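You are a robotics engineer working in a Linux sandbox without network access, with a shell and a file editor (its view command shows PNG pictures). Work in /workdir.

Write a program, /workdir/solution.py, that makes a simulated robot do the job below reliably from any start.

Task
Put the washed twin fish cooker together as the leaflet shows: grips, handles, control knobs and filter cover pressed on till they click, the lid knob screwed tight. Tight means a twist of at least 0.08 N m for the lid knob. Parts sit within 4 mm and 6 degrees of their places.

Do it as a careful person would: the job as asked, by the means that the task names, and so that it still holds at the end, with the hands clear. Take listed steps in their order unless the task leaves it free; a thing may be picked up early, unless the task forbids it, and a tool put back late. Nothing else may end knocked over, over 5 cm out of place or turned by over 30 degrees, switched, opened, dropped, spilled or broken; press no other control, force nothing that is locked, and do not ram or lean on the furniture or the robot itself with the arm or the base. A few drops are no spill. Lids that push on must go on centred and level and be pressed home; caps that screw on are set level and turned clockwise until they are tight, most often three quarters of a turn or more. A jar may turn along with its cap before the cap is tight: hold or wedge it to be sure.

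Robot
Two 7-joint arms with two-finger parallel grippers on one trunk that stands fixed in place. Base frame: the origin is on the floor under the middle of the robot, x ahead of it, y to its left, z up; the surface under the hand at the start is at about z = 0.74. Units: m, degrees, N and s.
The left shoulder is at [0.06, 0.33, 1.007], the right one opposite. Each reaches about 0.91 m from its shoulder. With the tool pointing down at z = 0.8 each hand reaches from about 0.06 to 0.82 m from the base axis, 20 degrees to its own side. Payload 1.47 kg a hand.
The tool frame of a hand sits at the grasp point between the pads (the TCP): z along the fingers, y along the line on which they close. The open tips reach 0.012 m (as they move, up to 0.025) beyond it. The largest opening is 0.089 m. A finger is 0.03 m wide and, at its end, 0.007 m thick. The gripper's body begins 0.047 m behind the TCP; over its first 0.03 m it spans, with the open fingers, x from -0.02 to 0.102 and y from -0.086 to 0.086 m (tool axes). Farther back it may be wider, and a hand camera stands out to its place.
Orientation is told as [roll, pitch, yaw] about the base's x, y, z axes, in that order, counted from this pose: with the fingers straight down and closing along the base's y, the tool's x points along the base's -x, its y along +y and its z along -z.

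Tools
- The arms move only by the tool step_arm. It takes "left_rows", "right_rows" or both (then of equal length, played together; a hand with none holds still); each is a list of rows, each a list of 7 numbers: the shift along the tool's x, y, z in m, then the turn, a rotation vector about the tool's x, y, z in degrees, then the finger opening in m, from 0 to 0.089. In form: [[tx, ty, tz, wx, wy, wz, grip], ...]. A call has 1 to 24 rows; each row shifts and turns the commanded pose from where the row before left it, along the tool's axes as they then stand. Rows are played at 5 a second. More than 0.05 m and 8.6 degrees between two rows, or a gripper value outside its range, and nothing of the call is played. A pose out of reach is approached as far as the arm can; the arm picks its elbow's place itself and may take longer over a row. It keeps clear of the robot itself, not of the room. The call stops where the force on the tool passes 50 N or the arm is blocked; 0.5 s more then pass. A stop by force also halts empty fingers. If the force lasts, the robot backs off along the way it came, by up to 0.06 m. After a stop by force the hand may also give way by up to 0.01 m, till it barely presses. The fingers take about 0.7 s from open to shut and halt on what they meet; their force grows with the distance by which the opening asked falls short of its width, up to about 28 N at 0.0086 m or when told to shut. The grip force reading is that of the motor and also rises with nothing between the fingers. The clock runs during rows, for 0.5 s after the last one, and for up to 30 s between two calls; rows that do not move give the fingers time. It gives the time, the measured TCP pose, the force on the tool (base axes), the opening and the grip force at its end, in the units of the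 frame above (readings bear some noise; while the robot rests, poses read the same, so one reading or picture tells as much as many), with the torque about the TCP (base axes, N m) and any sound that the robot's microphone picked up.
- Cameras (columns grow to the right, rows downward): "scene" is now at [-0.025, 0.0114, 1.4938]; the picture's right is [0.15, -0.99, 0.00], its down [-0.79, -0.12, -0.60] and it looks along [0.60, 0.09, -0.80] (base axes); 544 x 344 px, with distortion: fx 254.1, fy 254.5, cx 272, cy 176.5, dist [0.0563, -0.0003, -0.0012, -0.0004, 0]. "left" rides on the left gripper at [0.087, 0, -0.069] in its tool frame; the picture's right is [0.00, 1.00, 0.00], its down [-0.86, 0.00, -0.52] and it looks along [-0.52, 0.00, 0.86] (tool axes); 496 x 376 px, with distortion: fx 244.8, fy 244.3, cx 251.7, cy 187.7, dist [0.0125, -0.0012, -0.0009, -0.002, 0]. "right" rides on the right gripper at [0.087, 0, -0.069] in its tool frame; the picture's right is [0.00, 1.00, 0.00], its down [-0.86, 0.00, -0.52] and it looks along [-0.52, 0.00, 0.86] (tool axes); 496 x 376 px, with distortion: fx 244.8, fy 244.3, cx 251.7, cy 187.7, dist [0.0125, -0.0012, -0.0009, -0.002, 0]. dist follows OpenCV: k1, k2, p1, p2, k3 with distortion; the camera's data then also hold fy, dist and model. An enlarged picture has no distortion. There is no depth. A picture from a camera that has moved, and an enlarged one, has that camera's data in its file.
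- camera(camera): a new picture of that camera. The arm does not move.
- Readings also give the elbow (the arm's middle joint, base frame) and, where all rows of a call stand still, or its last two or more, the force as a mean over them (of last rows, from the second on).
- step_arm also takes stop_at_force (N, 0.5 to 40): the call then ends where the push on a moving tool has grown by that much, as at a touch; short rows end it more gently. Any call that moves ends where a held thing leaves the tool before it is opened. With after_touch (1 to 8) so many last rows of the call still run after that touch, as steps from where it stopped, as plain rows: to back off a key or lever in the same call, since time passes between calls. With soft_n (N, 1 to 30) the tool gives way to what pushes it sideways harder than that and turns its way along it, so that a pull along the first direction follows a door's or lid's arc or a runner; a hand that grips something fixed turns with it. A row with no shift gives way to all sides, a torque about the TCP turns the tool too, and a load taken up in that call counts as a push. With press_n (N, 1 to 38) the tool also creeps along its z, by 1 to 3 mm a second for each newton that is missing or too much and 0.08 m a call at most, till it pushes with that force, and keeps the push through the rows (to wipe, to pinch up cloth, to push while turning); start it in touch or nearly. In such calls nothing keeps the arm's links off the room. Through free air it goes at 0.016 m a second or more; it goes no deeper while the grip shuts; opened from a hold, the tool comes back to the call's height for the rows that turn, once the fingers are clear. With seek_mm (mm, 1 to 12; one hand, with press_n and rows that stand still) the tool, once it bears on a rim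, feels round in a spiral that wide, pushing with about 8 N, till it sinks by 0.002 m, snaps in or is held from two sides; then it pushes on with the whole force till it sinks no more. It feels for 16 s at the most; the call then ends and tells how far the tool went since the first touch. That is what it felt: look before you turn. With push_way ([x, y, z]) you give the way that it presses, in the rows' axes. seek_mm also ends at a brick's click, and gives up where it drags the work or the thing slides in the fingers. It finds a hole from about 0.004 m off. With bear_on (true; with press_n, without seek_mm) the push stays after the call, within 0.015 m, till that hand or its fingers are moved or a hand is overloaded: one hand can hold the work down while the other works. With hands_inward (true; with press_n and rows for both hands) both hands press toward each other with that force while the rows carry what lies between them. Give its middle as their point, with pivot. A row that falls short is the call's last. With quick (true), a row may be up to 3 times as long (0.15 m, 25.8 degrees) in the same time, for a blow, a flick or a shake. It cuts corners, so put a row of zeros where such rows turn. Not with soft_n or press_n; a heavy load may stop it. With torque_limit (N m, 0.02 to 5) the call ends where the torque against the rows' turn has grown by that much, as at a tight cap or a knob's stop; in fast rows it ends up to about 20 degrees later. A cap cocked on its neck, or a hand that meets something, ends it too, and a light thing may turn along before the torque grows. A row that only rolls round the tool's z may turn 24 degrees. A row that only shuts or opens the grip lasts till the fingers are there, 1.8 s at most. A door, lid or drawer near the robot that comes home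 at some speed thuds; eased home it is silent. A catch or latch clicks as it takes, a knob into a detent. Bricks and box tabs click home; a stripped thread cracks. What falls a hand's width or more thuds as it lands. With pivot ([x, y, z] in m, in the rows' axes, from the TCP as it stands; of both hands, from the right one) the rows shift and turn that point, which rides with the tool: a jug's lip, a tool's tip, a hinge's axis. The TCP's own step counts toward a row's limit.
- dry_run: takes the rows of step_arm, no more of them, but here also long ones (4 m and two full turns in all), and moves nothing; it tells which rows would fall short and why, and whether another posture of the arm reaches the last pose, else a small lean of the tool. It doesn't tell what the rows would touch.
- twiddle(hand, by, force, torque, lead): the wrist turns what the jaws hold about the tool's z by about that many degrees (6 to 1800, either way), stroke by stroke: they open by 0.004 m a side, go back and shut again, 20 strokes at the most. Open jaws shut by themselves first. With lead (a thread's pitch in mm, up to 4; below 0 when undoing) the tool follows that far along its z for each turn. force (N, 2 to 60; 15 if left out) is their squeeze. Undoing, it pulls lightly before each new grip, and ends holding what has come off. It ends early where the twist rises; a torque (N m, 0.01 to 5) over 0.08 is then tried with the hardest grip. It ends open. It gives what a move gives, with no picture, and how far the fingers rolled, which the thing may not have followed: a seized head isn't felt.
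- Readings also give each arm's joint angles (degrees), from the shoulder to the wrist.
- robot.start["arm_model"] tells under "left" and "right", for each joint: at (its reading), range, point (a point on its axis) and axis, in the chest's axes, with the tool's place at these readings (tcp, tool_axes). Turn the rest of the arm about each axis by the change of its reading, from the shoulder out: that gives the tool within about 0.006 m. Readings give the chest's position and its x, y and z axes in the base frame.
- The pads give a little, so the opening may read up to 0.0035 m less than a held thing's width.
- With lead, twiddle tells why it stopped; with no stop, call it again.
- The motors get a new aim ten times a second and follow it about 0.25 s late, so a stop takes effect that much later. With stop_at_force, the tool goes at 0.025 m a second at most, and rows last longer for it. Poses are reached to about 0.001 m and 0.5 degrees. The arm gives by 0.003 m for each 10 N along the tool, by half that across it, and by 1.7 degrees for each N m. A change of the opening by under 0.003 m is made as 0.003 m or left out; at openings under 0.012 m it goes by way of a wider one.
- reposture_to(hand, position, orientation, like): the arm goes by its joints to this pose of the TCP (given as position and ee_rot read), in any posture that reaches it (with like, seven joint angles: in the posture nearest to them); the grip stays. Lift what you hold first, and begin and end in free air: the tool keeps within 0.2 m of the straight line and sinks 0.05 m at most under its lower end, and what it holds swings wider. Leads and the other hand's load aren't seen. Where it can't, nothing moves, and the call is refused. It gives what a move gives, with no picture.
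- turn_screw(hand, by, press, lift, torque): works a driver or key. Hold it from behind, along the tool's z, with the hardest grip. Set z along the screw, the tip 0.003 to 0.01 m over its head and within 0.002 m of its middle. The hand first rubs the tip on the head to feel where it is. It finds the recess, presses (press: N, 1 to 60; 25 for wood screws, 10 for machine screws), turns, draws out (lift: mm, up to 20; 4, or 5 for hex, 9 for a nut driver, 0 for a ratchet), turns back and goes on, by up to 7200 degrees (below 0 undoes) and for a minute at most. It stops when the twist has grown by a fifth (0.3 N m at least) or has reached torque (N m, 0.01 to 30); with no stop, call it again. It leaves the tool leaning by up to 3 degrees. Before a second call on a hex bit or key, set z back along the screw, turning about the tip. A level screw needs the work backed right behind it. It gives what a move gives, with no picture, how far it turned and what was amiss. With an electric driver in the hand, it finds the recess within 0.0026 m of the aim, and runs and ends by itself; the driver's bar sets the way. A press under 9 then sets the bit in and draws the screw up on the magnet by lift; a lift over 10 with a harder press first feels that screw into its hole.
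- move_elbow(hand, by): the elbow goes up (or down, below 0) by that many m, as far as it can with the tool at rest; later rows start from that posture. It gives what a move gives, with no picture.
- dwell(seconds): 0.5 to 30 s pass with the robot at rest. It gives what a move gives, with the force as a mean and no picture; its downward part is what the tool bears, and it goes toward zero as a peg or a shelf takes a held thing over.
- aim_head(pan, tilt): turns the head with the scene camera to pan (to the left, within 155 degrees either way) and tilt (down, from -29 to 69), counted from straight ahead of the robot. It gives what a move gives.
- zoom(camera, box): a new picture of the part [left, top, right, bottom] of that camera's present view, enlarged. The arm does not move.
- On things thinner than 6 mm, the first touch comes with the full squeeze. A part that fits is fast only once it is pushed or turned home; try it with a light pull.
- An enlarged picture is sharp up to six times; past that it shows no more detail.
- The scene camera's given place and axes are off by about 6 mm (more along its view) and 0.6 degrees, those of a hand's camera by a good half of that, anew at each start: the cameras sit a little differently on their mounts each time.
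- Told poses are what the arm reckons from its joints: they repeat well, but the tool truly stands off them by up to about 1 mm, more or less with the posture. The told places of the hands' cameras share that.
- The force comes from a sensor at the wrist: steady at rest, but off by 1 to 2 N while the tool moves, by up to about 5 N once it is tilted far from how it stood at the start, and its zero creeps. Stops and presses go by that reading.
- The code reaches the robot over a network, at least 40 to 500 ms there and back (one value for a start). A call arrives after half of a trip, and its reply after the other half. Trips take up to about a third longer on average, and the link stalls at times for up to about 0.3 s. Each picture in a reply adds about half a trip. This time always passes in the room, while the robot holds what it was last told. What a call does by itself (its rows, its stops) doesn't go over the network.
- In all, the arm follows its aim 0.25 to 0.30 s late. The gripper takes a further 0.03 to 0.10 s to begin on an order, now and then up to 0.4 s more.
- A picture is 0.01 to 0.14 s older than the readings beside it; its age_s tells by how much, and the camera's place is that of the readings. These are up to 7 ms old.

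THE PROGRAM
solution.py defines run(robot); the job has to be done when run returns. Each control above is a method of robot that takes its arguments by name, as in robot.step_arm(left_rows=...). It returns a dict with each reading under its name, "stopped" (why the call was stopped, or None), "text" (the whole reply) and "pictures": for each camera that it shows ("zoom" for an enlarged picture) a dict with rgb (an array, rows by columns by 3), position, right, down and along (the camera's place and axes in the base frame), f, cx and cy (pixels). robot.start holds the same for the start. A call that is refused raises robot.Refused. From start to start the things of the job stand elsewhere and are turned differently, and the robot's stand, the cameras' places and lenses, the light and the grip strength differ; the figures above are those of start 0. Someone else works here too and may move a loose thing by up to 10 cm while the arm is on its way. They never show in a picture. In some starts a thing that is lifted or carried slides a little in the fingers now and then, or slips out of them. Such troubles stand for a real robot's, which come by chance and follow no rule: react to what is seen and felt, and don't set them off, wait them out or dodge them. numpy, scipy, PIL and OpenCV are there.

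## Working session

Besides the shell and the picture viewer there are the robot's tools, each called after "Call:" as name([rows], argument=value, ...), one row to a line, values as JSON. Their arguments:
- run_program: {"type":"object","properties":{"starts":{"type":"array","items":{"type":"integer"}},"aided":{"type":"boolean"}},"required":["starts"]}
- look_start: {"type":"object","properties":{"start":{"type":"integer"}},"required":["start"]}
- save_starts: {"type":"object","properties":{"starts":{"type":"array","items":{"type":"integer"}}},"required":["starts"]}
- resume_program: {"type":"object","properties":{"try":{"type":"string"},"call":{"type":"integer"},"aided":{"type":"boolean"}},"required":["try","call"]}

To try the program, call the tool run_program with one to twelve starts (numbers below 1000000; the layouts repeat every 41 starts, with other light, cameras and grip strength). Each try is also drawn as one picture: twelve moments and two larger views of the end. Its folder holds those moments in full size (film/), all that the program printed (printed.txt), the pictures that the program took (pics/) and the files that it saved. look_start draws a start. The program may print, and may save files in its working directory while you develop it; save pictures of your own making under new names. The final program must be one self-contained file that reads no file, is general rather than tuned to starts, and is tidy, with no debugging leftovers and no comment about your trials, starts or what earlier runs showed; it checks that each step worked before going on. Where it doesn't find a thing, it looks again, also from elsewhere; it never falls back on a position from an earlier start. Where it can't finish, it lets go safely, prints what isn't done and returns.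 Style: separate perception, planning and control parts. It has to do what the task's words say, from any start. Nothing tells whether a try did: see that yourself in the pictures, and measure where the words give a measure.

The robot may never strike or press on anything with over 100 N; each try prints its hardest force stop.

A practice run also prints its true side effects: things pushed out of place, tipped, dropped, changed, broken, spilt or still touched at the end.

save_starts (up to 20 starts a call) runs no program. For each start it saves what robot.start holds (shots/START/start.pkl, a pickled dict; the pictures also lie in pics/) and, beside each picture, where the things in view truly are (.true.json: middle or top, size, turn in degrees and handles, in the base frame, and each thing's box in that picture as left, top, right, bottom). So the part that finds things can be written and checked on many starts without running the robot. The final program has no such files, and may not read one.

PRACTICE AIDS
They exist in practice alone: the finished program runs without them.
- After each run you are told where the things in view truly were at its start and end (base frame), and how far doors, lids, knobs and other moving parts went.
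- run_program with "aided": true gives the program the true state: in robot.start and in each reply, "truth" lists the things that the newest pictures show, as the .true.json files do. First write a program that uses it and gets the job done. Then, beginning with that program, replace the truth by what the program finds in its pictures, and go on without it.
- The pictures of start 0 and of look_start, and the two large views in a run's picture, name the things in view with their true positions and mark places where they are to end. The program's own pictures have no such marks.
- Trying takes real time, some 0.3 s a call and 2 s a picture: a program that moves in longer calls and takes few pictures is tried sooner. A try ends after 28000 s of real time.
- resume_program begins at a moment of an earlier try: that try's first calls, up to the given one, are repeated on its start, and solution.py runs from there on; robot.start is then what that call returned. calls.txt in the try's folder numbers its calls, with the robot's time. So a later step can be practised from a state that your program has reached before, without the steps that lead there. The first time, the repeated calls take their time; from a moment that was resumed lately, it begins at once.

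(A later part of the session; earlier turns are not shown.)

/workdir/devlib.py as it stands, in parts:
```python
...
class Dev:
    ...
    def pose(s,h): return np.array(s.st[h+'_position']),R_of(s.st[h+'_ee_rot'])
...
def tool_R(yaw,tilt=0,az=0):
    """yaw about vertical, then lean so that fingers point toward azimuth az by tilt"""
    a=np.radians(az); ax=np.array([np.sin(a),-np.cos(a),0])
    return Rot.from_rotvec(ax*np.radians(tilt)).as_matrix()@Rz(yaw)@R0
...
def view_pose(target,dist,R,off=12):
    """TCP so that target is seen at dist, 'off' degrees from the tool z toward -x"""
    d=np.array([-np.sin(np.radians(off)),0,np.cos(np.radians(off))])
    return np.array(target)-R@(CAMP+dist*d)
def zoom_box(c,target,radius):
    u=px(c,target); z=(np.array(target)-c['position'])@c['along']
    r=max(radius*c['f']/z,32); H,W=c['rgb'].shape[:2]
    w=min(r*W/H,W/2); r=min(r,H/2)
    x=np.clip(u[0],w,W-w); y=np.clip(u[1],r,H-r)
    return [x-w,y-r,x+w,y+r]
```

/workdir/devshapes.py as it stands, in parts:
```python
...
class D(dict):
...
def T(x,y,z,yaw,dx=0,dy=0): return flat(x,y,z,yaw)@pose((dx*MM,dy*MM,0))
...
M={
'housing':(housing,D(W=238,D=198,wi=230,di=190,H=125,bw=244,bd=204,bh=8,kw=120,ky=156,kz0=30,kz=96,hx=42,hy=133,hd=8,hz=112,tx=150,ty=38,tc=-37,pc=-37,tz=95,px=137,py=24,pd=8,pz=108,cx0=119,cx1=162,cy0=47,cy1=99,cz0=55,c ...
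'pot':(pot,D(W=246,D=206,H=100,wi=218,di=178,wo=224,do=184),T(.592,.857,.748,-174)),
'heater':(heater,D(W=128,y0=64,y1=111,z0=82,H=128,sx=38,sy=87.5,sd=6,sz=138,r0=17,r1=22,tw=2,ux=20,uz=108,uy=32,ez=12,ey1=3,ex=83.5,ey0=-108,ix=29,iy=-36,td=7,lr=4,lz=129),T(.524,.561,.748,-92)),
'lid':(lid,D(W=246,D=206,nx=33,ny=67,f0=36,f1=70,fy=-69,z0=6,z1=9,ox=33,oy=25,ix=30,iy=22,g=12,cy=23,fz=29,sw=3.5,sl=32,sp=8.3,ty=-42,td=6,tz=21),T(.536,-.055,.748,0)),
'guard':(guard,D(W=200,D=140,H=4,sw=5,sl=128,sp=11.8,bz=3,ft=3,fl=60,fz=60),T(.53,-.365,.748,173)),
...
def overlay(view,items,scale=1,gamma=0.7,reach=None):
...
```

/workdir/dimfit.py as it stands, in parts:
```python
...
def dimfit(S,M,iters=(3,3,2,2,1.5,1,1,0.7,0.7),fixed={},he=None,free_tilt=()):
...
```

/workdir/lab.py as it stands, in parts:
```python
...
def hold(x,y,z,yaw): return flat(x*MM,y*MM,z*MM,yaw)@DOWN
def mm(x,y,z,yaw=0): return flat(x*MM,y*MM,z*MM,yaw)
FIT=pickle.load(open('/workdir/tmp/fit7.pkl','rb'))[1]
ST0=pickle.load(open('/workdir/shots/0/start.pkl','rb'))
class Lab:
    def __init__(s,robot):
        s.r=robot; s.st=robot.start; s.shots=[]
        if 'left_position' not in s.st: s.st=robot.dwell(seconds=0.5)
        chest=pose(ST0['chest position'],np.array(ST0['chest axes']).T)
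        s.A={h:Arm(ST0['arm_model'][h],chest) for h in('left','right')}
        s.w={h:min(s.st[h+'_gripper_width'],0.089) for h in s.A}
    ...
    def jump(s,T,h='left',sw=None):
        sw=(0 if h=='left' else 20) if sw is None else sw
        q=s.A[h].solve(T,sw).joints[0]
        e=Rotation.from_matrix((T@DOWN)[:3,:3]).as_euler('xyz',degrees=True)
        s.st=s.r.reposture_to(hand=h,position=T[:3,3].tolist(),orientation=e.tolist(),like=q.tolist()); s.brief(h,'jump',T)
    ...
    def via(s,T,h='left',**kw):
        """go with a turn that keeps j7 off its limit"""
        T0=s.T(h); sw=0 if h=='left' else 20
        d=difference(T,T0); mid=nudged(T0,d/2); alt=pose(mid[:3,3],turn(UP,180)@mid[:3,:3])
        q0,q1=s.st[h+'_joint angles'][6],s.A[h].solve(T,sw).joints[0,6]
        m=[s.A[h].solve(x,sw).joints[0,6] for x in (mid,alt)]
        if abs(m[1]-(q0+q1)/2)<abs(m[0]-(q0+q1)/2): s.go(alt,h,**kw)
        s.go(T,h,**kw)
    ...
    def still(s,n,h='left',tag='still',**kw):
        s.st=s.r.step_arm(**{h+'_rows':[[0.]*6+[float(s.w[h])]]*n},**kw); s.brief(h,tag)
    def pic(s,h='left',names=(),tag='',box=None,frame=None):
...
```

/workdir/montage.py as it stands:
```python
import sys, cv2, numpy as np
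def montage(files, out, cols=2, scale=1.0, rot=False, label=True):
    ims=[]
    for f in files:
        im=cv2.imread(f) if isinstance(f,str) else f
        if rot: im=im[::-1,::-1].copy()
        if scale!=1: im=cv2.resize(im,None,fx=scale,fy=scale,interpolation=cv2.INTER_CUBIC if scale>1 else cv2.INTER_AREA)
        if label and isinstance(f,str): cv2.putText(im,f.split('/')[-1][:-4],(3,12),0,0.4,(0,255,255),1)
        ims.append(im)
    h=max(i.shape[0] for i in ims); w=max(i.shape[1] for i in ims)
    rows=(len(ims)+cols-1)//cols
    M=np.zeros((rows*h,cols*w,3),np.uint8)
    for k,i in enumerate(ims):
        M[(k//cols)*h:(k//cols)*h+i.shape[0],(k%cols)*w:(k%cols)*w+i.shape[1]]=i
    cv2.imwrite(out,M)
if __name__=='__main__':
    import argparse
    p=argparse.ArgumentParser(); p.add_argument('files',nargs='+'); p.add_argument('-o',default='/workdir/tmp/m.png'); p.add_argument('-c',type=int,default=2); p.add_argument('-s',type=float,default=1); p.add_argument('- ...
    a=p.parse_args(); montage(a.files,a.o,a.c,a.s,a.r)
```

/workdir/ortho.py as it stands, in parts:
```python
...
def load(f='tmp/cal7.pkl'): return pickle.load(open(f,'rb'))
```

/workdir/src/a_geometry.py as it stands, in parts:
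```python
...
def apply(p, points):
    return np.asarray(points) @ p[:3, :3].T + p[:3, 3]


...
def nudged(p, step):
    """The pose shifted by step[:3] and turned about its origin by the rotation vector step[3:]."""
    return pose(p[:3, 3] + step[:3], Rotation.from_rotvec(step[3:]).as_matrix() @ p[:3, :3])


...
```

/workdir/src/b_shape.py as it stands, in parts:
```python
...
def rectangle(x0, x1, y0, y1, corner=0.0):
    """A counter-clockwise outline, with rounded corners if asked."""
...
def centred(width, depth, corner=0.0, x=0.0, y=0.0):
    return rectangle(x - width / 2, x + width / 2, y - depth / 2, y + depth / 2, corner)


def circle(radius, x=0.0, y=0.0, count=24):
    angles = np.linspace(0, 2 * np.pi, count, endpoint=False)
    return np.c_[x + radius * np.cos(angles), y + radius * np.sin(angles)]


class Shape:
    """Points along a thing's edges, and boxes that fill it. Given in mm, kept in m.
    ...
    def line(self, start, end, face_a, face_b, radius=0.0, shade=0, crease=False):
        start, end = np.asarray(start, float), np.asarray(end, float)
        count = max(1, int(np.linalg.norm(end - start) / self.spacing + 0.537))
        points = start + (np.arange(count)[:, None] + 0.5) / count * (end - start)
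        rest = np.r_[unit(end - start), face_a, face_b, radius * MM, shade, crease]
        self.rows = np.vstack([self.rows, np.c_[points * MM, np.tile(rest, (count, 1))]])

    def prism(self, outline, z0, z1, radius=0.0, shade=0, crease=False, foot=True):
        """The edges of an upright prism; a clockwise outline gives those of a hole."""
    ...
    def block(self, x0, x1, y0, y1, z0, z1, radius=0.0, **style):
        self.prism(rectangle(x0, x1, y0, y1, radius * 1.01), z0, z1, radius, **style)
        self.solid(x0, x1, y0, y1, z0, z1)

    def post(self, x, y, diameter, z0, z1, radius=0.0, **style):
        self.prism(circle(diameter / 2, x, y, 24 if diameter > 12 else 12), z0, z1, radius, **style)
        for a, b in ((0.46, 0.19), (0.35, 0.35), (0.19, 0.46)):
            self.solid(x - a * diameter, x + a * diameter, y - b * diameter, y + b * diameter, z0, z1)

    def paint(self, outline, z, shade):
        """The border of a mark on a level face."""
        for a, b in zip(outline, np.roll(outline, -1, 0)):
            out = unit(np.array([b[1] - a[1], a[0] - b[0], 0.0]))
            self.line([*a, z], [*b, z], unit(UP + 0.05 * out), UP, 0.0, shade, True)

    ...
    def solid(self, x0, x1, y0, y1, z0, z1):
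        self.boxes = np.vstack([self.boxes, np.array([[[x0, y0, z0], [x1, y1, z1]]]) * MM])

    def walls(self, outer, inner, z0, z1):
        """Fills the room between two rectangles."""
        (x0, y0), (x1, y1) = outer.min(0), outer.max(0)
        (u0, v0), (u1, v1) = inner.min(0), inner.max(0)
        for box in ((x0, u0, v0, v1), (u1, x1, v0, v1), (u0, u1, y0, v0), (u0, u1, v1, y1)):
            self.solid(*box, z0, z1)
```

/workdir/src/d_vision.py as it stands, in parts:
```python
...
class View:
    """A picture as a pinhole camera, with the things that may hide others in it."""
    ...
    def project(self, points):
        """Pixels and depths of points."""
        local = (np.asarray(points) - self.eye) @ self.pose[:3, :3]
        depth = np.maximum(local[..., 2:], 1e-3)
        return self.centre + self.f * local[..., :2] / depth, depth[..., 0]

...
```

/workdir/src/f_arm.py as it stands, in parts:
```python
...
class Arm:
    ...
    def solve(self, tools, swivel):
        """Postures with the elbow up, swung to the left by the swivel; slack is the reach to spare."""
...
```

```bash
cd /workdir && grep -E "^\[|touch|TRUTH drip|j7" runs/009_start0/printed.txt | cut -c1-150; grep -A14 "j7" runs/009_start0/printed.txt | head -22 | cut -c1-200; cat > shw.py <<'E'
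import pickle,sys,numpy as np
from montage import montage
S=pickle.load(open(f'runs/{sys.argv[1]}/shots.pkl','rb'))
idx=[int(a) for a in sys.argv[4:]] or range(len(S))
g=lambda c:((c['rgb'][...,::-1]/255.)**0.7*255).astype('u1')
montage([g(S[i]) for i in idx],'tmp/m.png',int(sys.argv[2]),float(sys.argv[3]))
E
python3 shw.py 009_start0 3 0.8
```

```text
[[-175.0, 175.0], [-116.0, 118.0], [-175.0, 175.0], [-3.0, 181.0], [-175.0, 175.0], [-95.0, 178.0], [-175.0, 175.0]]
16 touch 0.089 l [0.36, 0.3303, 0.7526] F [-0.1, -0.1, 0.8] M [0.05, -0.01, 0.0] w 0.0887 0.2 err [0.  0.3 7.6] [-0.1  0.  -0.1] ["stopped in row 14 (
23 touch 0.075 l [0.3596, 0.3299, 0.7574] F [0.1, 0.1, 0.8] M [0.02, 0.0, -0.02] w 0.0747 0.0 err [-0.4 -0.1 12.4] [-0.1 -0.1  0. ] ["stopped in row 1
28 touch 0.06 l [0.3605, 0.3301, 0.7615] F [-0.6, 0.0, 1.5] M [0.04, -0.04, 0.01] w 0.06 0.1 err [ 0.5  0.1 16.5] [-0.1  0.2 -0. ] ["stopped in row 9 
35 touch 0.045 l [0.3606, 0.3303, 0.7637] F [-0.4, -0.3, 1.0] M [0.06, -0.03, -0.01] w 0.0447 0.1 err [ 0.6  0.3 18.7] [ 0.2  0.  -0. ] ["stopped in r
40 touch 0.03 l [0.3601, 0.3302, 0.7652] F [0.0, 0.0, 1.1] M [-0.04, -0.01, -0.01] w 0.03 0.0 err [ 0.1  0.2 20.2] [ 0.2  0.  -0. ] ["stopped in row 8
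47 touch 0.015 l [0.3603, 0.3292, 0.7653] F [-0.1, 0.3, 0.9] M [-0.03, -0.01, 0.0] w 0.0147 0.1 err [ 0.3 -0.8 20.3] [ 0.2  0.  -0. ] ["stopped in row
53 touch 0.0 l [0.3609, 0.3303, 0.7644] F [-0.4, 0.0, 1.4] M [0.04, 0.02, 0.0] w 0.0 22.8 err [ 0.9  0.3 19.4] [-0.1  0.1 -0. ] ["stopped in row 9 (le
j7 [115.  93.] slack [np.float64(0.054), np.float64(0.054)]
   TRUTH drip cup [0.344, 0.645, 0.922] -45.0 tilt 0 [0.902, 0.942] 
   TRUTH drip cup [0.694, 0.133, 0.854] -82.0 tilt 0 [0.834, 0.874] in frame [141.   70.6 114.1] yaw -0
   TRUTH drip cup [0.694, 0.132, 0.824] -82.0 tilt 0 [0.804, 0.844] in frame [141.9  70.5  84.1] yaw -0
   TRUTH drip cup [0.694, 0.132, 0.824] -82.0 tilt 0 [0.804, 0.844] in frame [141.9  70.5  84.1] yaw -0
j7 [120. 136.] slack [np.float64(0.15), np.float64(0.15)]
j7 [115.  93.] slack [np.float64(0.054), np.float64(0.054)]
60 jump l [0.3441, 0.6461, 0.98] F [-0.1, -0.1, 0.0] M [0.02, -0.01, -0.01] w 0.06 0.0 err [-0.1  0.5  0. ] [-0.2 -0.1  0.2] []
62 go l [0.3444, 0.6459, 0.8258] F [0.1, -0.2, 0.2] M [0.03, 0.02, -0.01] w 0.0653 0.0 err [ 0.2  0.3 -0.5] [0.1 0.2 0.2] []
64 go l [0.3439, 0.6455, 0.7969] F [-0.1, -0.4, -0.1] M [0.08, -0.02, -0.01] w 0.0653 0.1 err [-0.3 -0.1  0.6] [ 0.2 -0.2 -0.2] []
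66 grip l [0.3436, 0.6454, 0.7968] F [-0.1, -0.4, -0.1] M [0.07, -0.02, 0.0] w 0.0428 27.9  []
68 go l [0.3436, 0.646, 0.9505] F [0.2, -0.3, 0.2] M [0.05, 0.02, 0.0] w 0.0428 27.9 err [0.  0.6 0.5] [0. 0. 0.] []
   TRUTH drip cup [0.344, 0.645, 0.922] -45.0 tilt 0 [0.902, 0.942] 
73 go l [0.692, 0.1312, 0.94] F [-0.1, -0.8, -0.1] M [0.11, -0.01, 0.0] w 0.0428 27.6 err [-1.4 -1.7 -1.9] [ 0.2 -0.2 -0.1] []
75 go l [0.6942, 0.1338, 0.8825] F [-0.2, -0.3, 0.2] M [0.04, -0.02, 0.0] w 0.0428 27.4 err [0.8 0.9 0.6] [-0.3  0.2 -0. ] []
   TRUTH drip cup [0.694, 0.133, 0.854] -82.0 tilt 0 [0.834, 0.874] in frame [141.   70.6 114.1] yaw -0
79 go l [0.6944, 0.1332, 0.8527] F [-0.1, -0.2, 0.6] M [0.05, -0.01, 0.0] w 0.0428 27.7 err [ 1.   0.3 20.8] [ 0. -0. -0.] ["stopped in row 14 (left hand): the force on the tool changed by as much as 
   TRUTH drip cup [0.694, 0.132, 0.824] -82.0 tilt 0 [0.804, 0.844] in frame [141.9  70.5  84.1] yaw -0
80 grip l [0.6944, 0.1332, 0.8527] F [0.2, -0.3, 0.1] M [0.04, 0.03, 0.0] w 0.06 0.1  []
82 go l [0.694, 0.1329, 0.9793] F [0.0, -0.6, -0.4] M [0.09, 0.0, -0.01] w 0.06 0.1 err [-0.4 -0.3 -0.7] [-0.1 -0.  -0. ] []
   TRUTH drip cup [0.694, 0.132, 0.824] -82.0 tilt 0 [0.804, 0.844] in frame [141.9  70.5  84.1] yaw -0
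j7 [120. 136.] slack [np.float64(0.15), np.float64(0.15)]
85 jump l [0.332, 0.5944, 0.9798] F [-0.1, -0.2, 0.1] M [0.04, -0.01, -0.01] w 0.06 0.0 err [-0.4  0.2 -0.2] [-0.2  0.1  0.2] []
88 go l [0.3328, 0.5942, 0.7978] F [0.4, -0.2, 0.3] M [0.04, 0.05, -0.01] w 0.0887 0.2 err [ 0.4 -0.  -0.2] [ 0.2 -0.   0.1] []
90 go l [0.3322, 0.5944, 0.7683] F [-0.2, -0.5, 0.5] M [0.08, -0.04, 0.0] w 0.0887 0.0 err [-0.2  0.2  0.3] [ 0.1 -0.  -0.4] []
91 grip l [0.3324, 0.5946, 0.7686] F [0.0, -0.4, 0.3] M [0.06, -0.01, 0.0] w 0.084 27.5  []
94 go l [0.3329, 0.5948, 0.9491] F [0.2, -0.1, -0.1] M [0.02, 0.02, -0.01] w 0.084 27.9 err [ 0.5  0.2 -0.9] [0.  0.1 0. ] []
   TRUTH side grip [0.333, 0.594, 0.941] -92.0 tilt 0 [0.929, 0.953] 
```

View /workdir/tmp/m.png

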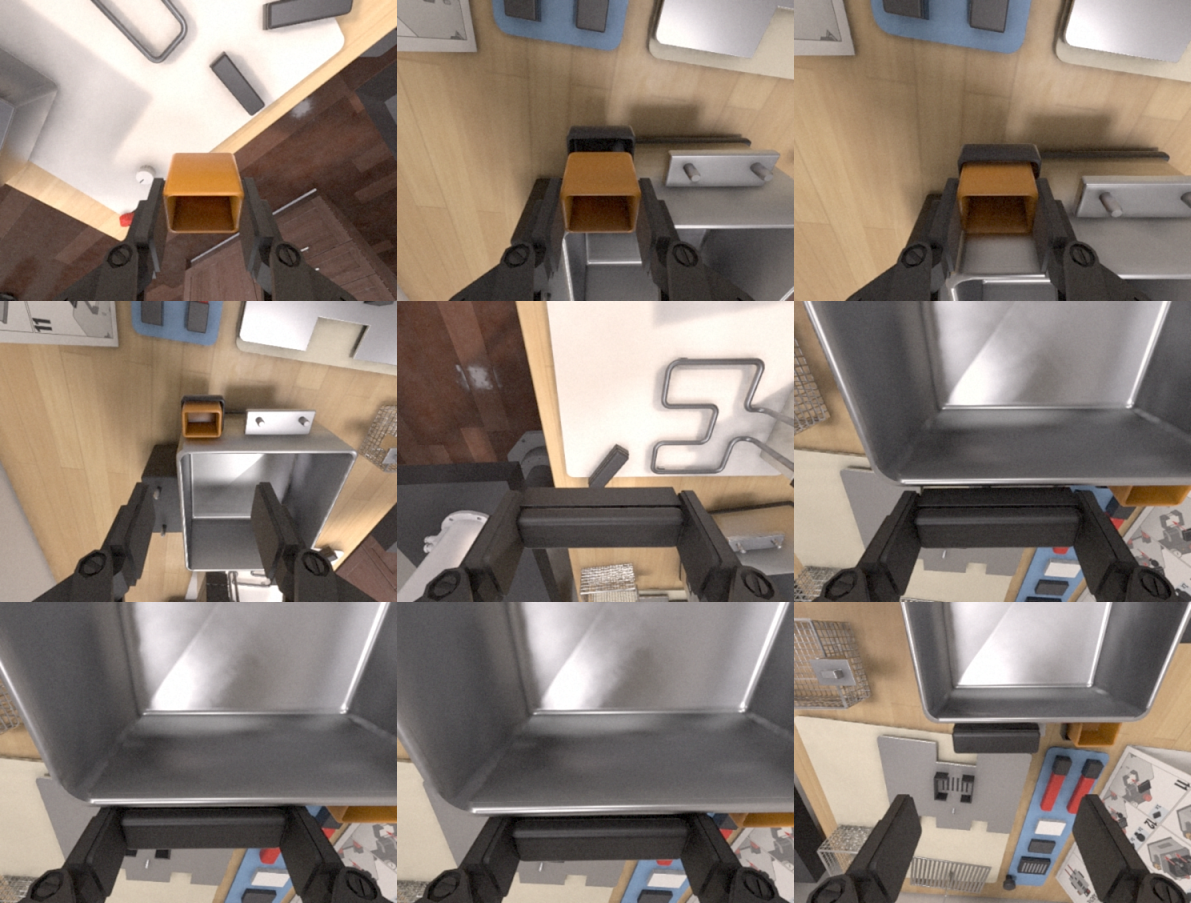

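```bash
cd /workdir && cat > tmp/t2.py <<'E'
import sys; sys.path.insert(0,'/workdir')
from dimfit import *
from montage import montage
def housing2(p):
    s=Shape(3)
    outer,inner=centred(p.W,p.D,12),centred(p.wi,p.di,8)
    s.prism(outer,8,p.H,1.5,foot=False); s.walls(outer,inner,8,p.H)
    s.block(-p.bw/2,p.bw/2,-p.bd/2,p.bd/2,0,p.bh,2,shade=1)
    s.block(-p.kw/2,p.kw/2,99,p.ky,p.kz0,p.kz,2,shade=1)
    for k in(-1,1):
        s.post(k*p.hx,p.hy,p.hd,p.kz,p.hz,foot=False)
        s.block(*sorted((k*119,k*p.tx)),p.tc-p.ty,p.tc+p.ty,p.tz-p.tt,p.tz,0.7)
        for j in(-1,1):
            s.post(k*p.px,p.pc+j*p.py,p.pd,p.tz,p.pz-1,0,foot=False)
            s.paint(circle(p.pd2/2,k*p.px,p.pc+j*p.py,12),p.pz,0)
    o,i=rectangle(p.cx0,p.cx1,p.cy0,p.cy1,4),rectangle(p.cx0+p.ct,p.cx1-p.ct,p.cy0+p.ct,p.cy1-p.ct,1)
    s.prism(o,p.cz0,p.cz,1.2,shade=1); s.solid(p.cx0,p.cx1,p.cy0,p.cy1,p.cz0,p.cz-1); s.paint(i,p.cz,1)
    return s
S=pickle.load(open('runs/008_start4/shots.pkl','rb'))[5:21]
P=D(M['housing'][1]); P.update(tz=91,tt=5,pz=104,pd2=6,ct=3,cx0=119,cx1=163,cy0=44,cy1=96,cz0=61,px=136,py=24)
MM_={'housing':(housing2,P,T(.528,.256,.74,-10,-6.5,-27))}
V,shapes,TT,P=dimfit(S,MM_,iters=(6,6,5,4,4,3,3,2,2,1.5,1.5,1,1,0.7,0.7))
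montage([overlay(V[i],[(shapes['housing'],TT['housing'])],1) for i in (1,2,4,6,9,12)],'tmp/m.png',3)
E
python3 tmp/t2.py
```

```text
housing pose [-0.  -1.3  0. ] [-0.02 -0.01 -0.78] mad 0.32
     W=240.8,D=191.9?,wi=230.0?,di=190.0?,H=121.3?,bw=240.9,bd=203.8?,bh=7.1?,kw=115.9?,ky=152.3?,kz0=28.9?,kz=95.3?,hx=43.9,hy=133.5?,hd=13.3,hz=114.0?,tx=149.7,ty=37.2,tc=-32.0,pc=-32.2,tz=93.7?,px=138.5,py=24.5,pd=7.7,pz=104.2?,cx0=120.3?,cx1=161.2,cy0=42.6?,cy1=96.0?,cz0=59.4?,cz=81.7?,tt=7.9?,pd2=6.2,ct=3.0
left [-5.39 -1.4   0.77] [ 0.402  0.698 -0.126]
view sd [0.34 0.69 0.23] [0.066 0.05  0.04 ]
```

View /workdir/tmp/m.png

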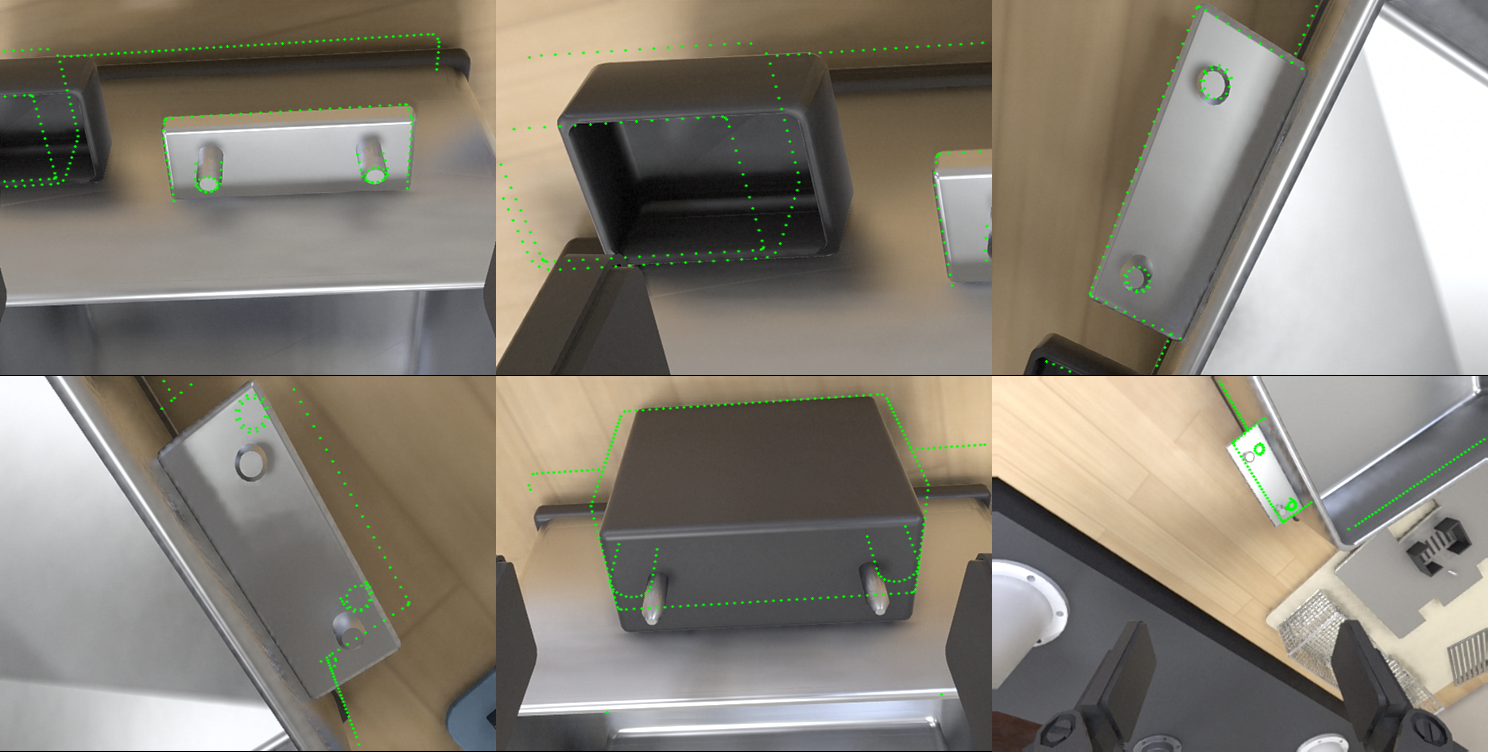

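```bash
cd /workdir && python3 - <<'E'
import pickle
S=pickle.load(open('runs/008_start4/shots.pkl','rb'))
for i,c in enumerate(S[:22]):
    tr=c['truth']; tr=tr.get('things') if isinstance(tr,dict) else tr
    print(i,[ (t['centre'],t['yaw'],t['size']) for t in tr or [] if 'housing' in t['name']])
import json,glob
for s in range(20):
    d=json.load(open(glob.glob(f'shots/{s}/pics/*scene*.true.json')[0]))
    print(s,[(t['size']) for t in d['things'] if any(k in t['name'] for k in('housing','pot','heater','lid','guard'))])
E
```

```text
0 [([0.513, 0.244, 0.802], -15.0, [0.313, 0.258, 0.125])]
1 [([0.513, 0.244, 0.802], -15.0, [0.313, 0.258, 0.125])]
2 [([0.515, 0.242, 0.802], -13.0, [0.313, 0.258, 0.125])]
3 [([0.521, 0.24, 0.802], -12.0, [0.313, 0.258, 0.125])]
4 [([0.523, 0.24, 0.802], -12.0, [0.313, 0.258, 0.125])]
5 [([0.525, 0.24, 0.802], -12.0, [0.313, 0.258, 0.125])]
6 [([0.525, 0.24, 0.802], -12.0, [0.313, 0.258, 0.125])]
7 [([0.525, 0.24, 0.802], -12.0, [0.313, 0.258, 0.125])]
8 [([0.525, 0.24, 0.802], -12.0, [0.313, 0.258, 0.125])]
9 [([0.525, 0.24, 0.802], -12.0, [0.313, 0.258, 0.125])]
10 [([0.525, 0.24, 0.802], -12.0, [0.313, 0.258, 0.125])]
11 [([0.525, 0.24, 0.802], -12.0, [0.313, 0.258, 0.125])]
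12 [([0.525, 0.24, 0.802], -12.0, [0.313, 0.258, 0.125])]
13 [([0.525, 0.24, 0.802], -12.0, [0.313, 0.258, 0.125])]
14 [([0.525, 0.24, 0.802], -12.0, [0.313, 0.258, 0.125])]
15 [([0.525, 0.24, 0.802], -12.0, [0.313, 0.258, 0.125])]
16 [([0.525, 0.24, 0.802], -12.0, [0.313, 0.258, 0.125])]
17 [([0.525, 0.24, 0.802], -12.0, [0.313, 0.258, 0.125])]
18 [([0.525, 0.24, 0.802], -12.0, [0.313, 0.258, 0.125])]
19 [([0.525, 0.24, 0.802], -12.0, [0.313, 0.258, 0.125])]
20 [([0.525, 0.24, 0.802], -12.0, [0.313, 0.258, 0.125])]
21 [([0.525, 0.24, 0.802], -12.0, [0.313, 0.258, 0.125])]
0 [[0.313, 0.258, 0.125], [0.246, 0.206, 0.1], [0.174, 0.222, 0.138], [0.2, 0.14, 0.06], [0.246, 0.206, 0.03]]
1 [[0.313, 0.258, 0.125], [0.246, 0.206, 0.1], [0.174, 0.222, 0.138], [0.2, 0.14, 0.06], [0.246, 0.206, 0.03]]
2 [[0.313, 0.258, 0.125], [0.246, 0.206, 0.1], [0.174, 0.222, 0.138], [0.2, 0.14, 0.06], [0.246, 0.206, 0.03]]
3 [[0.313, 0.258, 0.125], [0.246, 0.206, 0.1], [0.174, 0.222, 0.138], [0.2, 0.14, 0.06], [0.246, 0.206, 0.03]]
4 [[0.313, 0.258, 0.125], [0.246, 0.206, 0.1], [0.174, 0.222, 0.138], [0.2, 0.14, 0.06], [0.246, 0.206, 0.03]]
5 [[0.313, 0.258, 0.125], [0.246, 0.206, 0.1], [0.174, 0.222, 0.138], [0.2, 0.14, 0.06], [0.246, 0.206, 0.03]]
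6 [[0.313, 0.258, 0.125], [0.246, 0.206, 0.1], [0.174, 0.222, 0.138], [0.2, 0.14, 0.06], [0.246, 0.206, 0.03]]
7 [[0.313, 0.258, 0.125], [0.246, 0.206, 0.1], [0.174, 0.222, 0.138], [0.2, 0.14, 0.06], [0.246, 0.206, 0.03]]
8 [[0.313, 0.258, 0.125], [0.246, 0.206, 0.1], [0.174, 0.222, 0.138], [0.2, 0.14, 0.06], [0.246, 0.206, 0.03]]
9 [[0.313, 0.258, 0.125], [0.246, 0.206, 0.1], [0.174, 0.222, 0.138], [0.2, 0.14, 0.06], [0.246, 0.206, 0.03]]
10 [[0.313, 0.258, 0.125], [0.246, 0.206, 0.1], [0.174, 0.222, 0.138], [0.2, 0.14, 0.06], [0.246, 0.206, 0.03]]
11 [[0.313, 0.258, 0.125], [0.246, 0.206, 0.1], [0.174, 0.222, 0.138], [0.2, 0.14, 0.06], [0.246, 0.206, 0.03]]
12 [[0.313, 0.258, 0.125], [0.246, 0.206, 0.1], [0.174, 0.222, 0.138], [0.2, 0.14, 0.06], [0.246, 0.206, 0.03]]
13 [[0.313, 0.258, 0.125], [0.246, 0.206, 0.1], [0.174, 0.222, 0.138], [0.2, 0.14, 0.06], [0.246, 0.206, 0.03]]
14 [[0.313, 0.258, 0.125], [0.246, 0.206, 0.1], [0.174, 0.222, 0.138], [0.2, 0.14, 0.06], [0.246, 0.206, 0.03]]
15 [[0.313, 0.258, 0.125], [0.246, 0.206, 0.1], [0.174, 0.222, 0.138], [0.2, 0.14, 0.06], [0.246, 0.206, 0.03]]
16 [[0.313, 0.258, 0.125], [0.246, 0.206, 0.1], [0.174, 0.222, 0.138], [0.2, 0.14, 0.06], [0.246, 0.206, 0.03]]
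17 [[0.313, 0.258, 0.125], [0.246, 0.206, 0.1], [0.174, 0.222, 0.138], [0.2, 0.14, 0.06], [0.246, 0.206, 0.03]]
18 [[0.313, 0.258, 0.125], [0.246, 0.206, 0.1], [0.174, 0.222, 0.138], [0.2, 0.14, 0.06], [0.246, 0.206, 0.03]]
19 [[0.313, 0.258, 0.125], [0.246, 0.206, 0.1], [0.174, 0.222, 0.138], [0.2, 0.14, 0.06], [0.246, 0.206, 0.03]]
```

```bash
cd /workdir && sed -i 's/T(.528,.256,.74,-10,-6.5,-27)/T(.525,.240,.74,-12,-6.5,-27)/' tmp/t2.py && python3 tmp/t2.py
```

```text
housing pose [ 1.   1.3 -0. ] [-0.02 -0.    0.07] mad 0.18
     W=240.6,D=195.5,wi=230.0?,di=190.0?,H=123.2?,bw=241.3,bd=207.8?,bh=10.8?,kw=118.1,ky=152.8,kz0=29.9?,kz=95.8?,hx=41.1,hy=129.0,hd=6.2,hz=113.2?,tx=149.9,ty=38.6,tc=-35.5,pc=-34.4,tz=87.0?,px=135.3,py=23.8,pd=0.8,pz=100.4,cx0=118.2?,cx1=160.4,cy0=44.0,cy1=93.0,cz0=61.0?,cz=82.2,tt=3.5?,pd2=0.0,ct=0.6
left [-0.24 -4.81 -4.08] [0.057 0.12  0.29 ]
view sd [0.31 0.12 0.36] [0.015 0.061 0.027]
```

View /workdir/tmp/m.png

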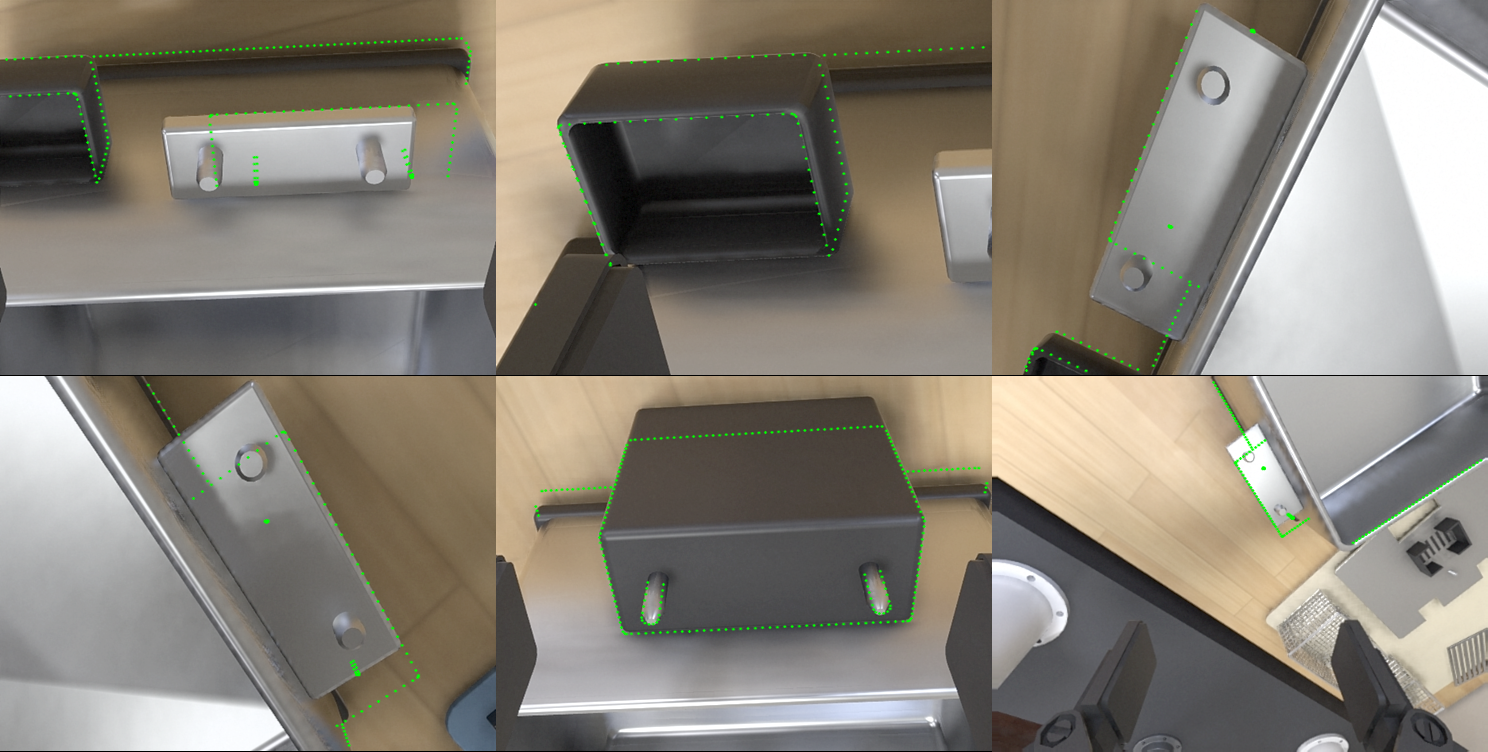

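```bash
cd /workdir && python3 - <<'E'
s=open('tmp/t2.py').read()
s=s.replace("px=136,py=24)","px=137,py=24,tc=-22,pc=-22,kz0=8,bz=4,bh=12)").replace("-p.bd/2,p.bd/2,0,p.bh","-p.bd/2,p.bd/2,p.bz,p.bh").replace("iters=(6,6,5,4,4,3,3,2,2,1.5,1.5,1,1,0.7,0.7))","iters=(4,4,3,3,2,2,1.5,1.5,1,1,0.7,0.7),fixed={'housing':('pd','pd2','tt','H','ct')})")
s+='''
S7=[c for c in pickle.load(open('runs/007_start0/shots.pkl','rb')) if c['cam']=='left']
he={'left':np.r_[-1.3e-3,-2.2e-3,3.5e-3,0.001,0.001,0.0023]}
MM_=dict(M); MM_['housing']=(housing2,P['housing'],M['housing'][2])
for n in('lid','guard','handle','filt','cover','lidknob','basket'): MM_.pop(n)
V7,shapes7,TT7,P7=dimfit(S7,MM_,he=he,fixed={'housing':('pd','pd2','tt','ct')})
print([(i,c['tag'],c['box'] is not None) for i,c in enumerate(S7) if 'hous' in c['tag'] or 'tab' in c['tag']])
montage([overlay(V[i],[(shapes['housing'],TT['housing'])],1) for i in (1,2,4,6,9,12)]+[overlay(V7[i],[(shapes7['housing'],TT7['housing'])],1) for i in (1,3,5,7,9,11)],'tmp/m.png',4)
'''
open('tmp/t2.py','w').write(s)
E
python3 tmp/t2.py
```

```text
housing pose [ 1.1  2.4 -0. ] [-0.01 -0.03  0.36] mad 0.21
     W=237.5,D=195.8,wi=230.0?,di=190.0?,H=125.0,bw=241.2?,bd=202.5?,bh=12.7?,kw=115.8,ky=152.4,kz0=5.6?,kz=97.4,hx=39.8,hy=130.4,hd=6.2,hz=115.0,tx=147.7,ty=38.6,tc=-24.7,pc=-23.9,tz=87.1,px=136.2,py=25.1,pd=8.0,pz=101.4,cx0=118.5,cx1=160.7,cy0=39.3,cy1=91.6,cz0=63.8,cz=80.8,tt=5.0,pd2=6.0,ct=3.0,bz=5.5?
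left [-2.81 -3.39 -1.81] [ 0.042  0.446 -0.081]
view sd [0.61 0.73 0.38] [0.088 0.075 0.049]
housing pose [ 0.5 -0.1  0.1] [ 0.04 -0.03  0.22] mad 0.30
     W=235.0,D=194.4,wi=230.0?,di=190.0?,H=127.4,bw=241.6,bd=202.7,bh=16.5?,kw=116.9,ky=154.5,kz0=5.5?,kz=97.2,hx=39.9,hy=131.2,hd=7.1,hz=113.8?,tx=148.7,ty=38.1,tc=-21.6,pc=-24.6,tz=88.5,px=134.1,py=25.6,pd=8.0,pz=100.4,cx0=115.8,cx1=161.9,cy0=41.2,cy1=92.5,cz0=63.7?,cz=80.6?,tt=5.0,pd2=6.0,ct=3.0,bz=6.3
pot pose [ 0.2  0.8 -0.1] [0.02 0.   0.2 ] mad 0.12
     W=245.4,D=205.6,H=100.1,wi=216.8,di=176.9,wo=226.2?,do=179.8
heater pose [-0.1  0.8  0. ] [ 0.01 -0.02 -0.21] mad 0.17
     W=129.1,y0=64.4?,y1=111.8?,z0=82.6,H=128.3,sx=38.0,sy=88.1?,sd=6.1,sz=138.2,r0=16.9,r1=22.2,tw=2.5,ux=22.0,uz=110.3,uy=32.1?,ez=10.3,ey1=0.3?,ex=82.0,ey0=-106.1?,ix=28.0,iy=-37.4?,td=7.4,lr=4.0,lz=129.7
cup pose [0.1 0.6 0.3] [0.   0.03 0.19] mad 0.18
     W=32.7,D=42.6,H=40.0,t=2.8
grip pose [ 0.3  1.3 -0. ] [ 0.    0.   -0.23] mad 0.21
     W=22.9,D=83.5,h=14.8?,W2=22.9,D2=83.2,H=23.4
knob pose [ 0.2  0.7 -0.2] [ 0.   -0.    0.78] mad 0.30
     d=29.3,H=16.9,w=2.2,r0=2.6,r1=12.6
left [-1.1  -2.22  3.73] [0.061 0.002 0.159]
view sd [0.19 0.28 0.26] [0.033 0.031 0.039]
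[(0, 'housing', False), (1, 'housing', True), (2, 'housing', False), (3, 'housing', True), (4, 'housing', False), (5, 'housing', True), (6, 'housing', False), (7, 'housing', True), (8, 'housing', False), (9, 'housing', True), (10, 'housing', False), (11, 'housing', True), (12, 'housing', True), (13, 'housing', False), (14, 'housing', True), (15, 'housing', True), (16, 'housing', False), (17, 'housing', True), (18, 'housing', True), (19, 'housing', False), (20, 'housing', True)]
```

View /workdir/tmp/m.png

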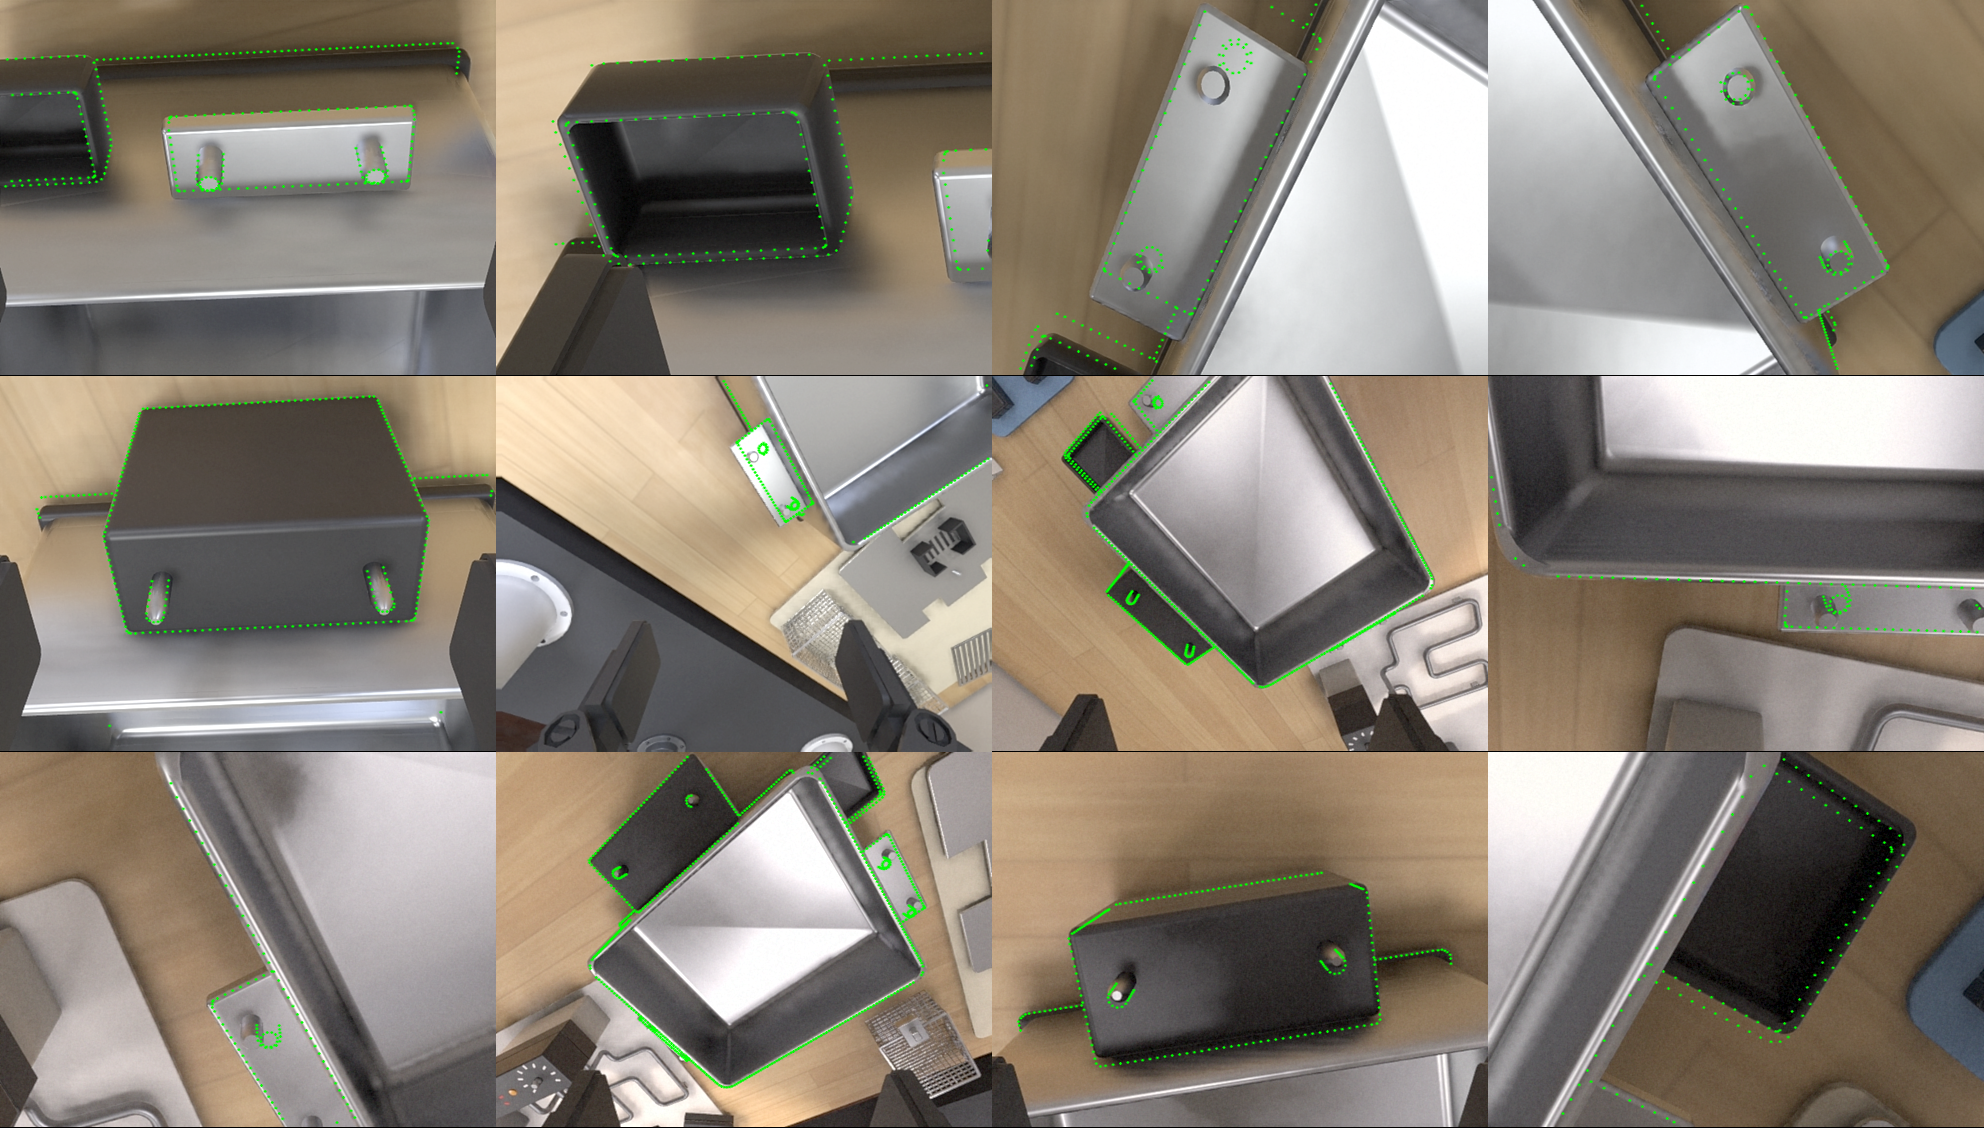

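```bash
cd /workdir && cat > rect.py <<'E'
import sys; sys.path.insert(0,'/workdir')
from devshapes import *
import pickle
from montage import montage
def rect(v,T,rng,z,S,plane='z',grid=10,gamma=0.7,label=''):
    a,b=np.meshgrid(np.arange(rng[0],rng[1],1/S),np.arange(rng[3],rng[2],-1/S)); zz=np.full_like(a,z)
    X=apply(T,np.stack({'z':(a,b,zz),'y':(a,zz,b),'x':(zz,a,b)}[plane],-1)*1e-3)
    p,_=v.project(X)
    im=cv2.remap(v.rgb[...,::-1].copy(),p[...,0].astype('f4'),p[...,1].astype('f4'),cv2.INTER_CUBIC)
    im=((im/255.)**gamma*255).astype('u1'); o=im.copy()
    for x in range(int(np.ceil(rng[0]/grid))*grid,int(rng[1]),grid): q=int(round((x-rng[0])*S)); cv2.line(o,(q,0),(q,o.shape[0]),(0,255,0),1)
    for y in range(int(np.ceil(rng[2]/grid))*grid,int(rng[3]),grid): q=int(round((rng[3]-y)*S)); cv2.line(o,(0,q),(o.shape[1],q),(0,255,0),1)
    im=cv2.addWeighted(im,0.75,o,0.25,0); st=grid*int(np.ceil(34/(grid*S)))
    for x in range(int(np.ceil(rng[0]/st))*st,int(rng[1]),st): cv2.putText(im,str(x),(int((x-rng[0])*S)-8,im.shape[0]-3),0,0.35,(0,255,255),1)
    for y in range(int(np.ceil(rng[2]/st))*st,int(rng[3]),st): cv2.putText(im,str(y),(1,int((rng[3]-y)*S)+3),0,0.35,(0,255,255),1)
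    cv2.putText(im,label,(30,14),0,0.5,(255,255,0),1)
    return im
HE={'left':np.r_[-1.2e-3,-2.2e-3,3.7e-3,np.radians([0.06,0.04,0.14])],'right':np.r_[0.6e-3,-2.2e-3,-0.3e-3,np.radians([0.2,0.2,0.365])]}
def given(c):
    R=np.array([c['right'],c['down'],c['along']]).T; u,_,v=np.linalg.svd(R); return pose(c['position'],u@v)
def view0(c): return View(c,given(c)@nudged(np.eye(4),HE[c['cam']]))
def load(r): return pickle.load(open(f'/workdir/runs/{r}/shots.pkl','rb'))
FIT=pickle.load(open('/workdir/tmp/fit7.pkl','rb'))[1]
E
cat > solution.py <<'E'
import sys; sys.path.insert(0,'/workdir')
from lab import *
from devlib import view_pose, tool_R, zoom_box
def look(L,p,yaw,dist,r,h='left',off=12,tilt=0,az=0,tag=''):
    R=tool_R(yaw,tilt,az); T=pose(view_pose(p,dist,R,off),R)
    if T[2,3]<0.93: print('low',T[2,3]); T[2,3]=0.93
    if L.A[h].solve(T,0).slack[0]<0.005: print('far'); return
    L.via(T,h,still=3); c=L.pic(h,tag=tag); L.pic(h,tag=tag,box=zoom_box(c,p,r))
def run(robot):
    L=Lab(robot); H=FIT['housing']
    L.jump(hold(550,-250,1100,-170),'right')
    L.jump(hold(500,300,1000,180))
    for name,pt,r in (('rtab',(137,-22,97),.05),('ltab',(-137,-22,97),.05),('bracket',(0,130,103),.065),('holder',(141,70,80),.04)):
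        for yaw in (90,150,210,270):
            look(L,apply(H,np.array(pt)*MM),yaw-(30 if name in('rtab','holder') else 0),0.21,r,tag=name)
    # leaflet
    L.jump(hold(500,400,1100,180))
    L.jump(pose((0.62,-0.1,0.98),tool_R(180,75,10)),'right')
    L.still(3,'right'); c=L.pic('right',tag='leaflet')
E
```

```text
(no output)
```

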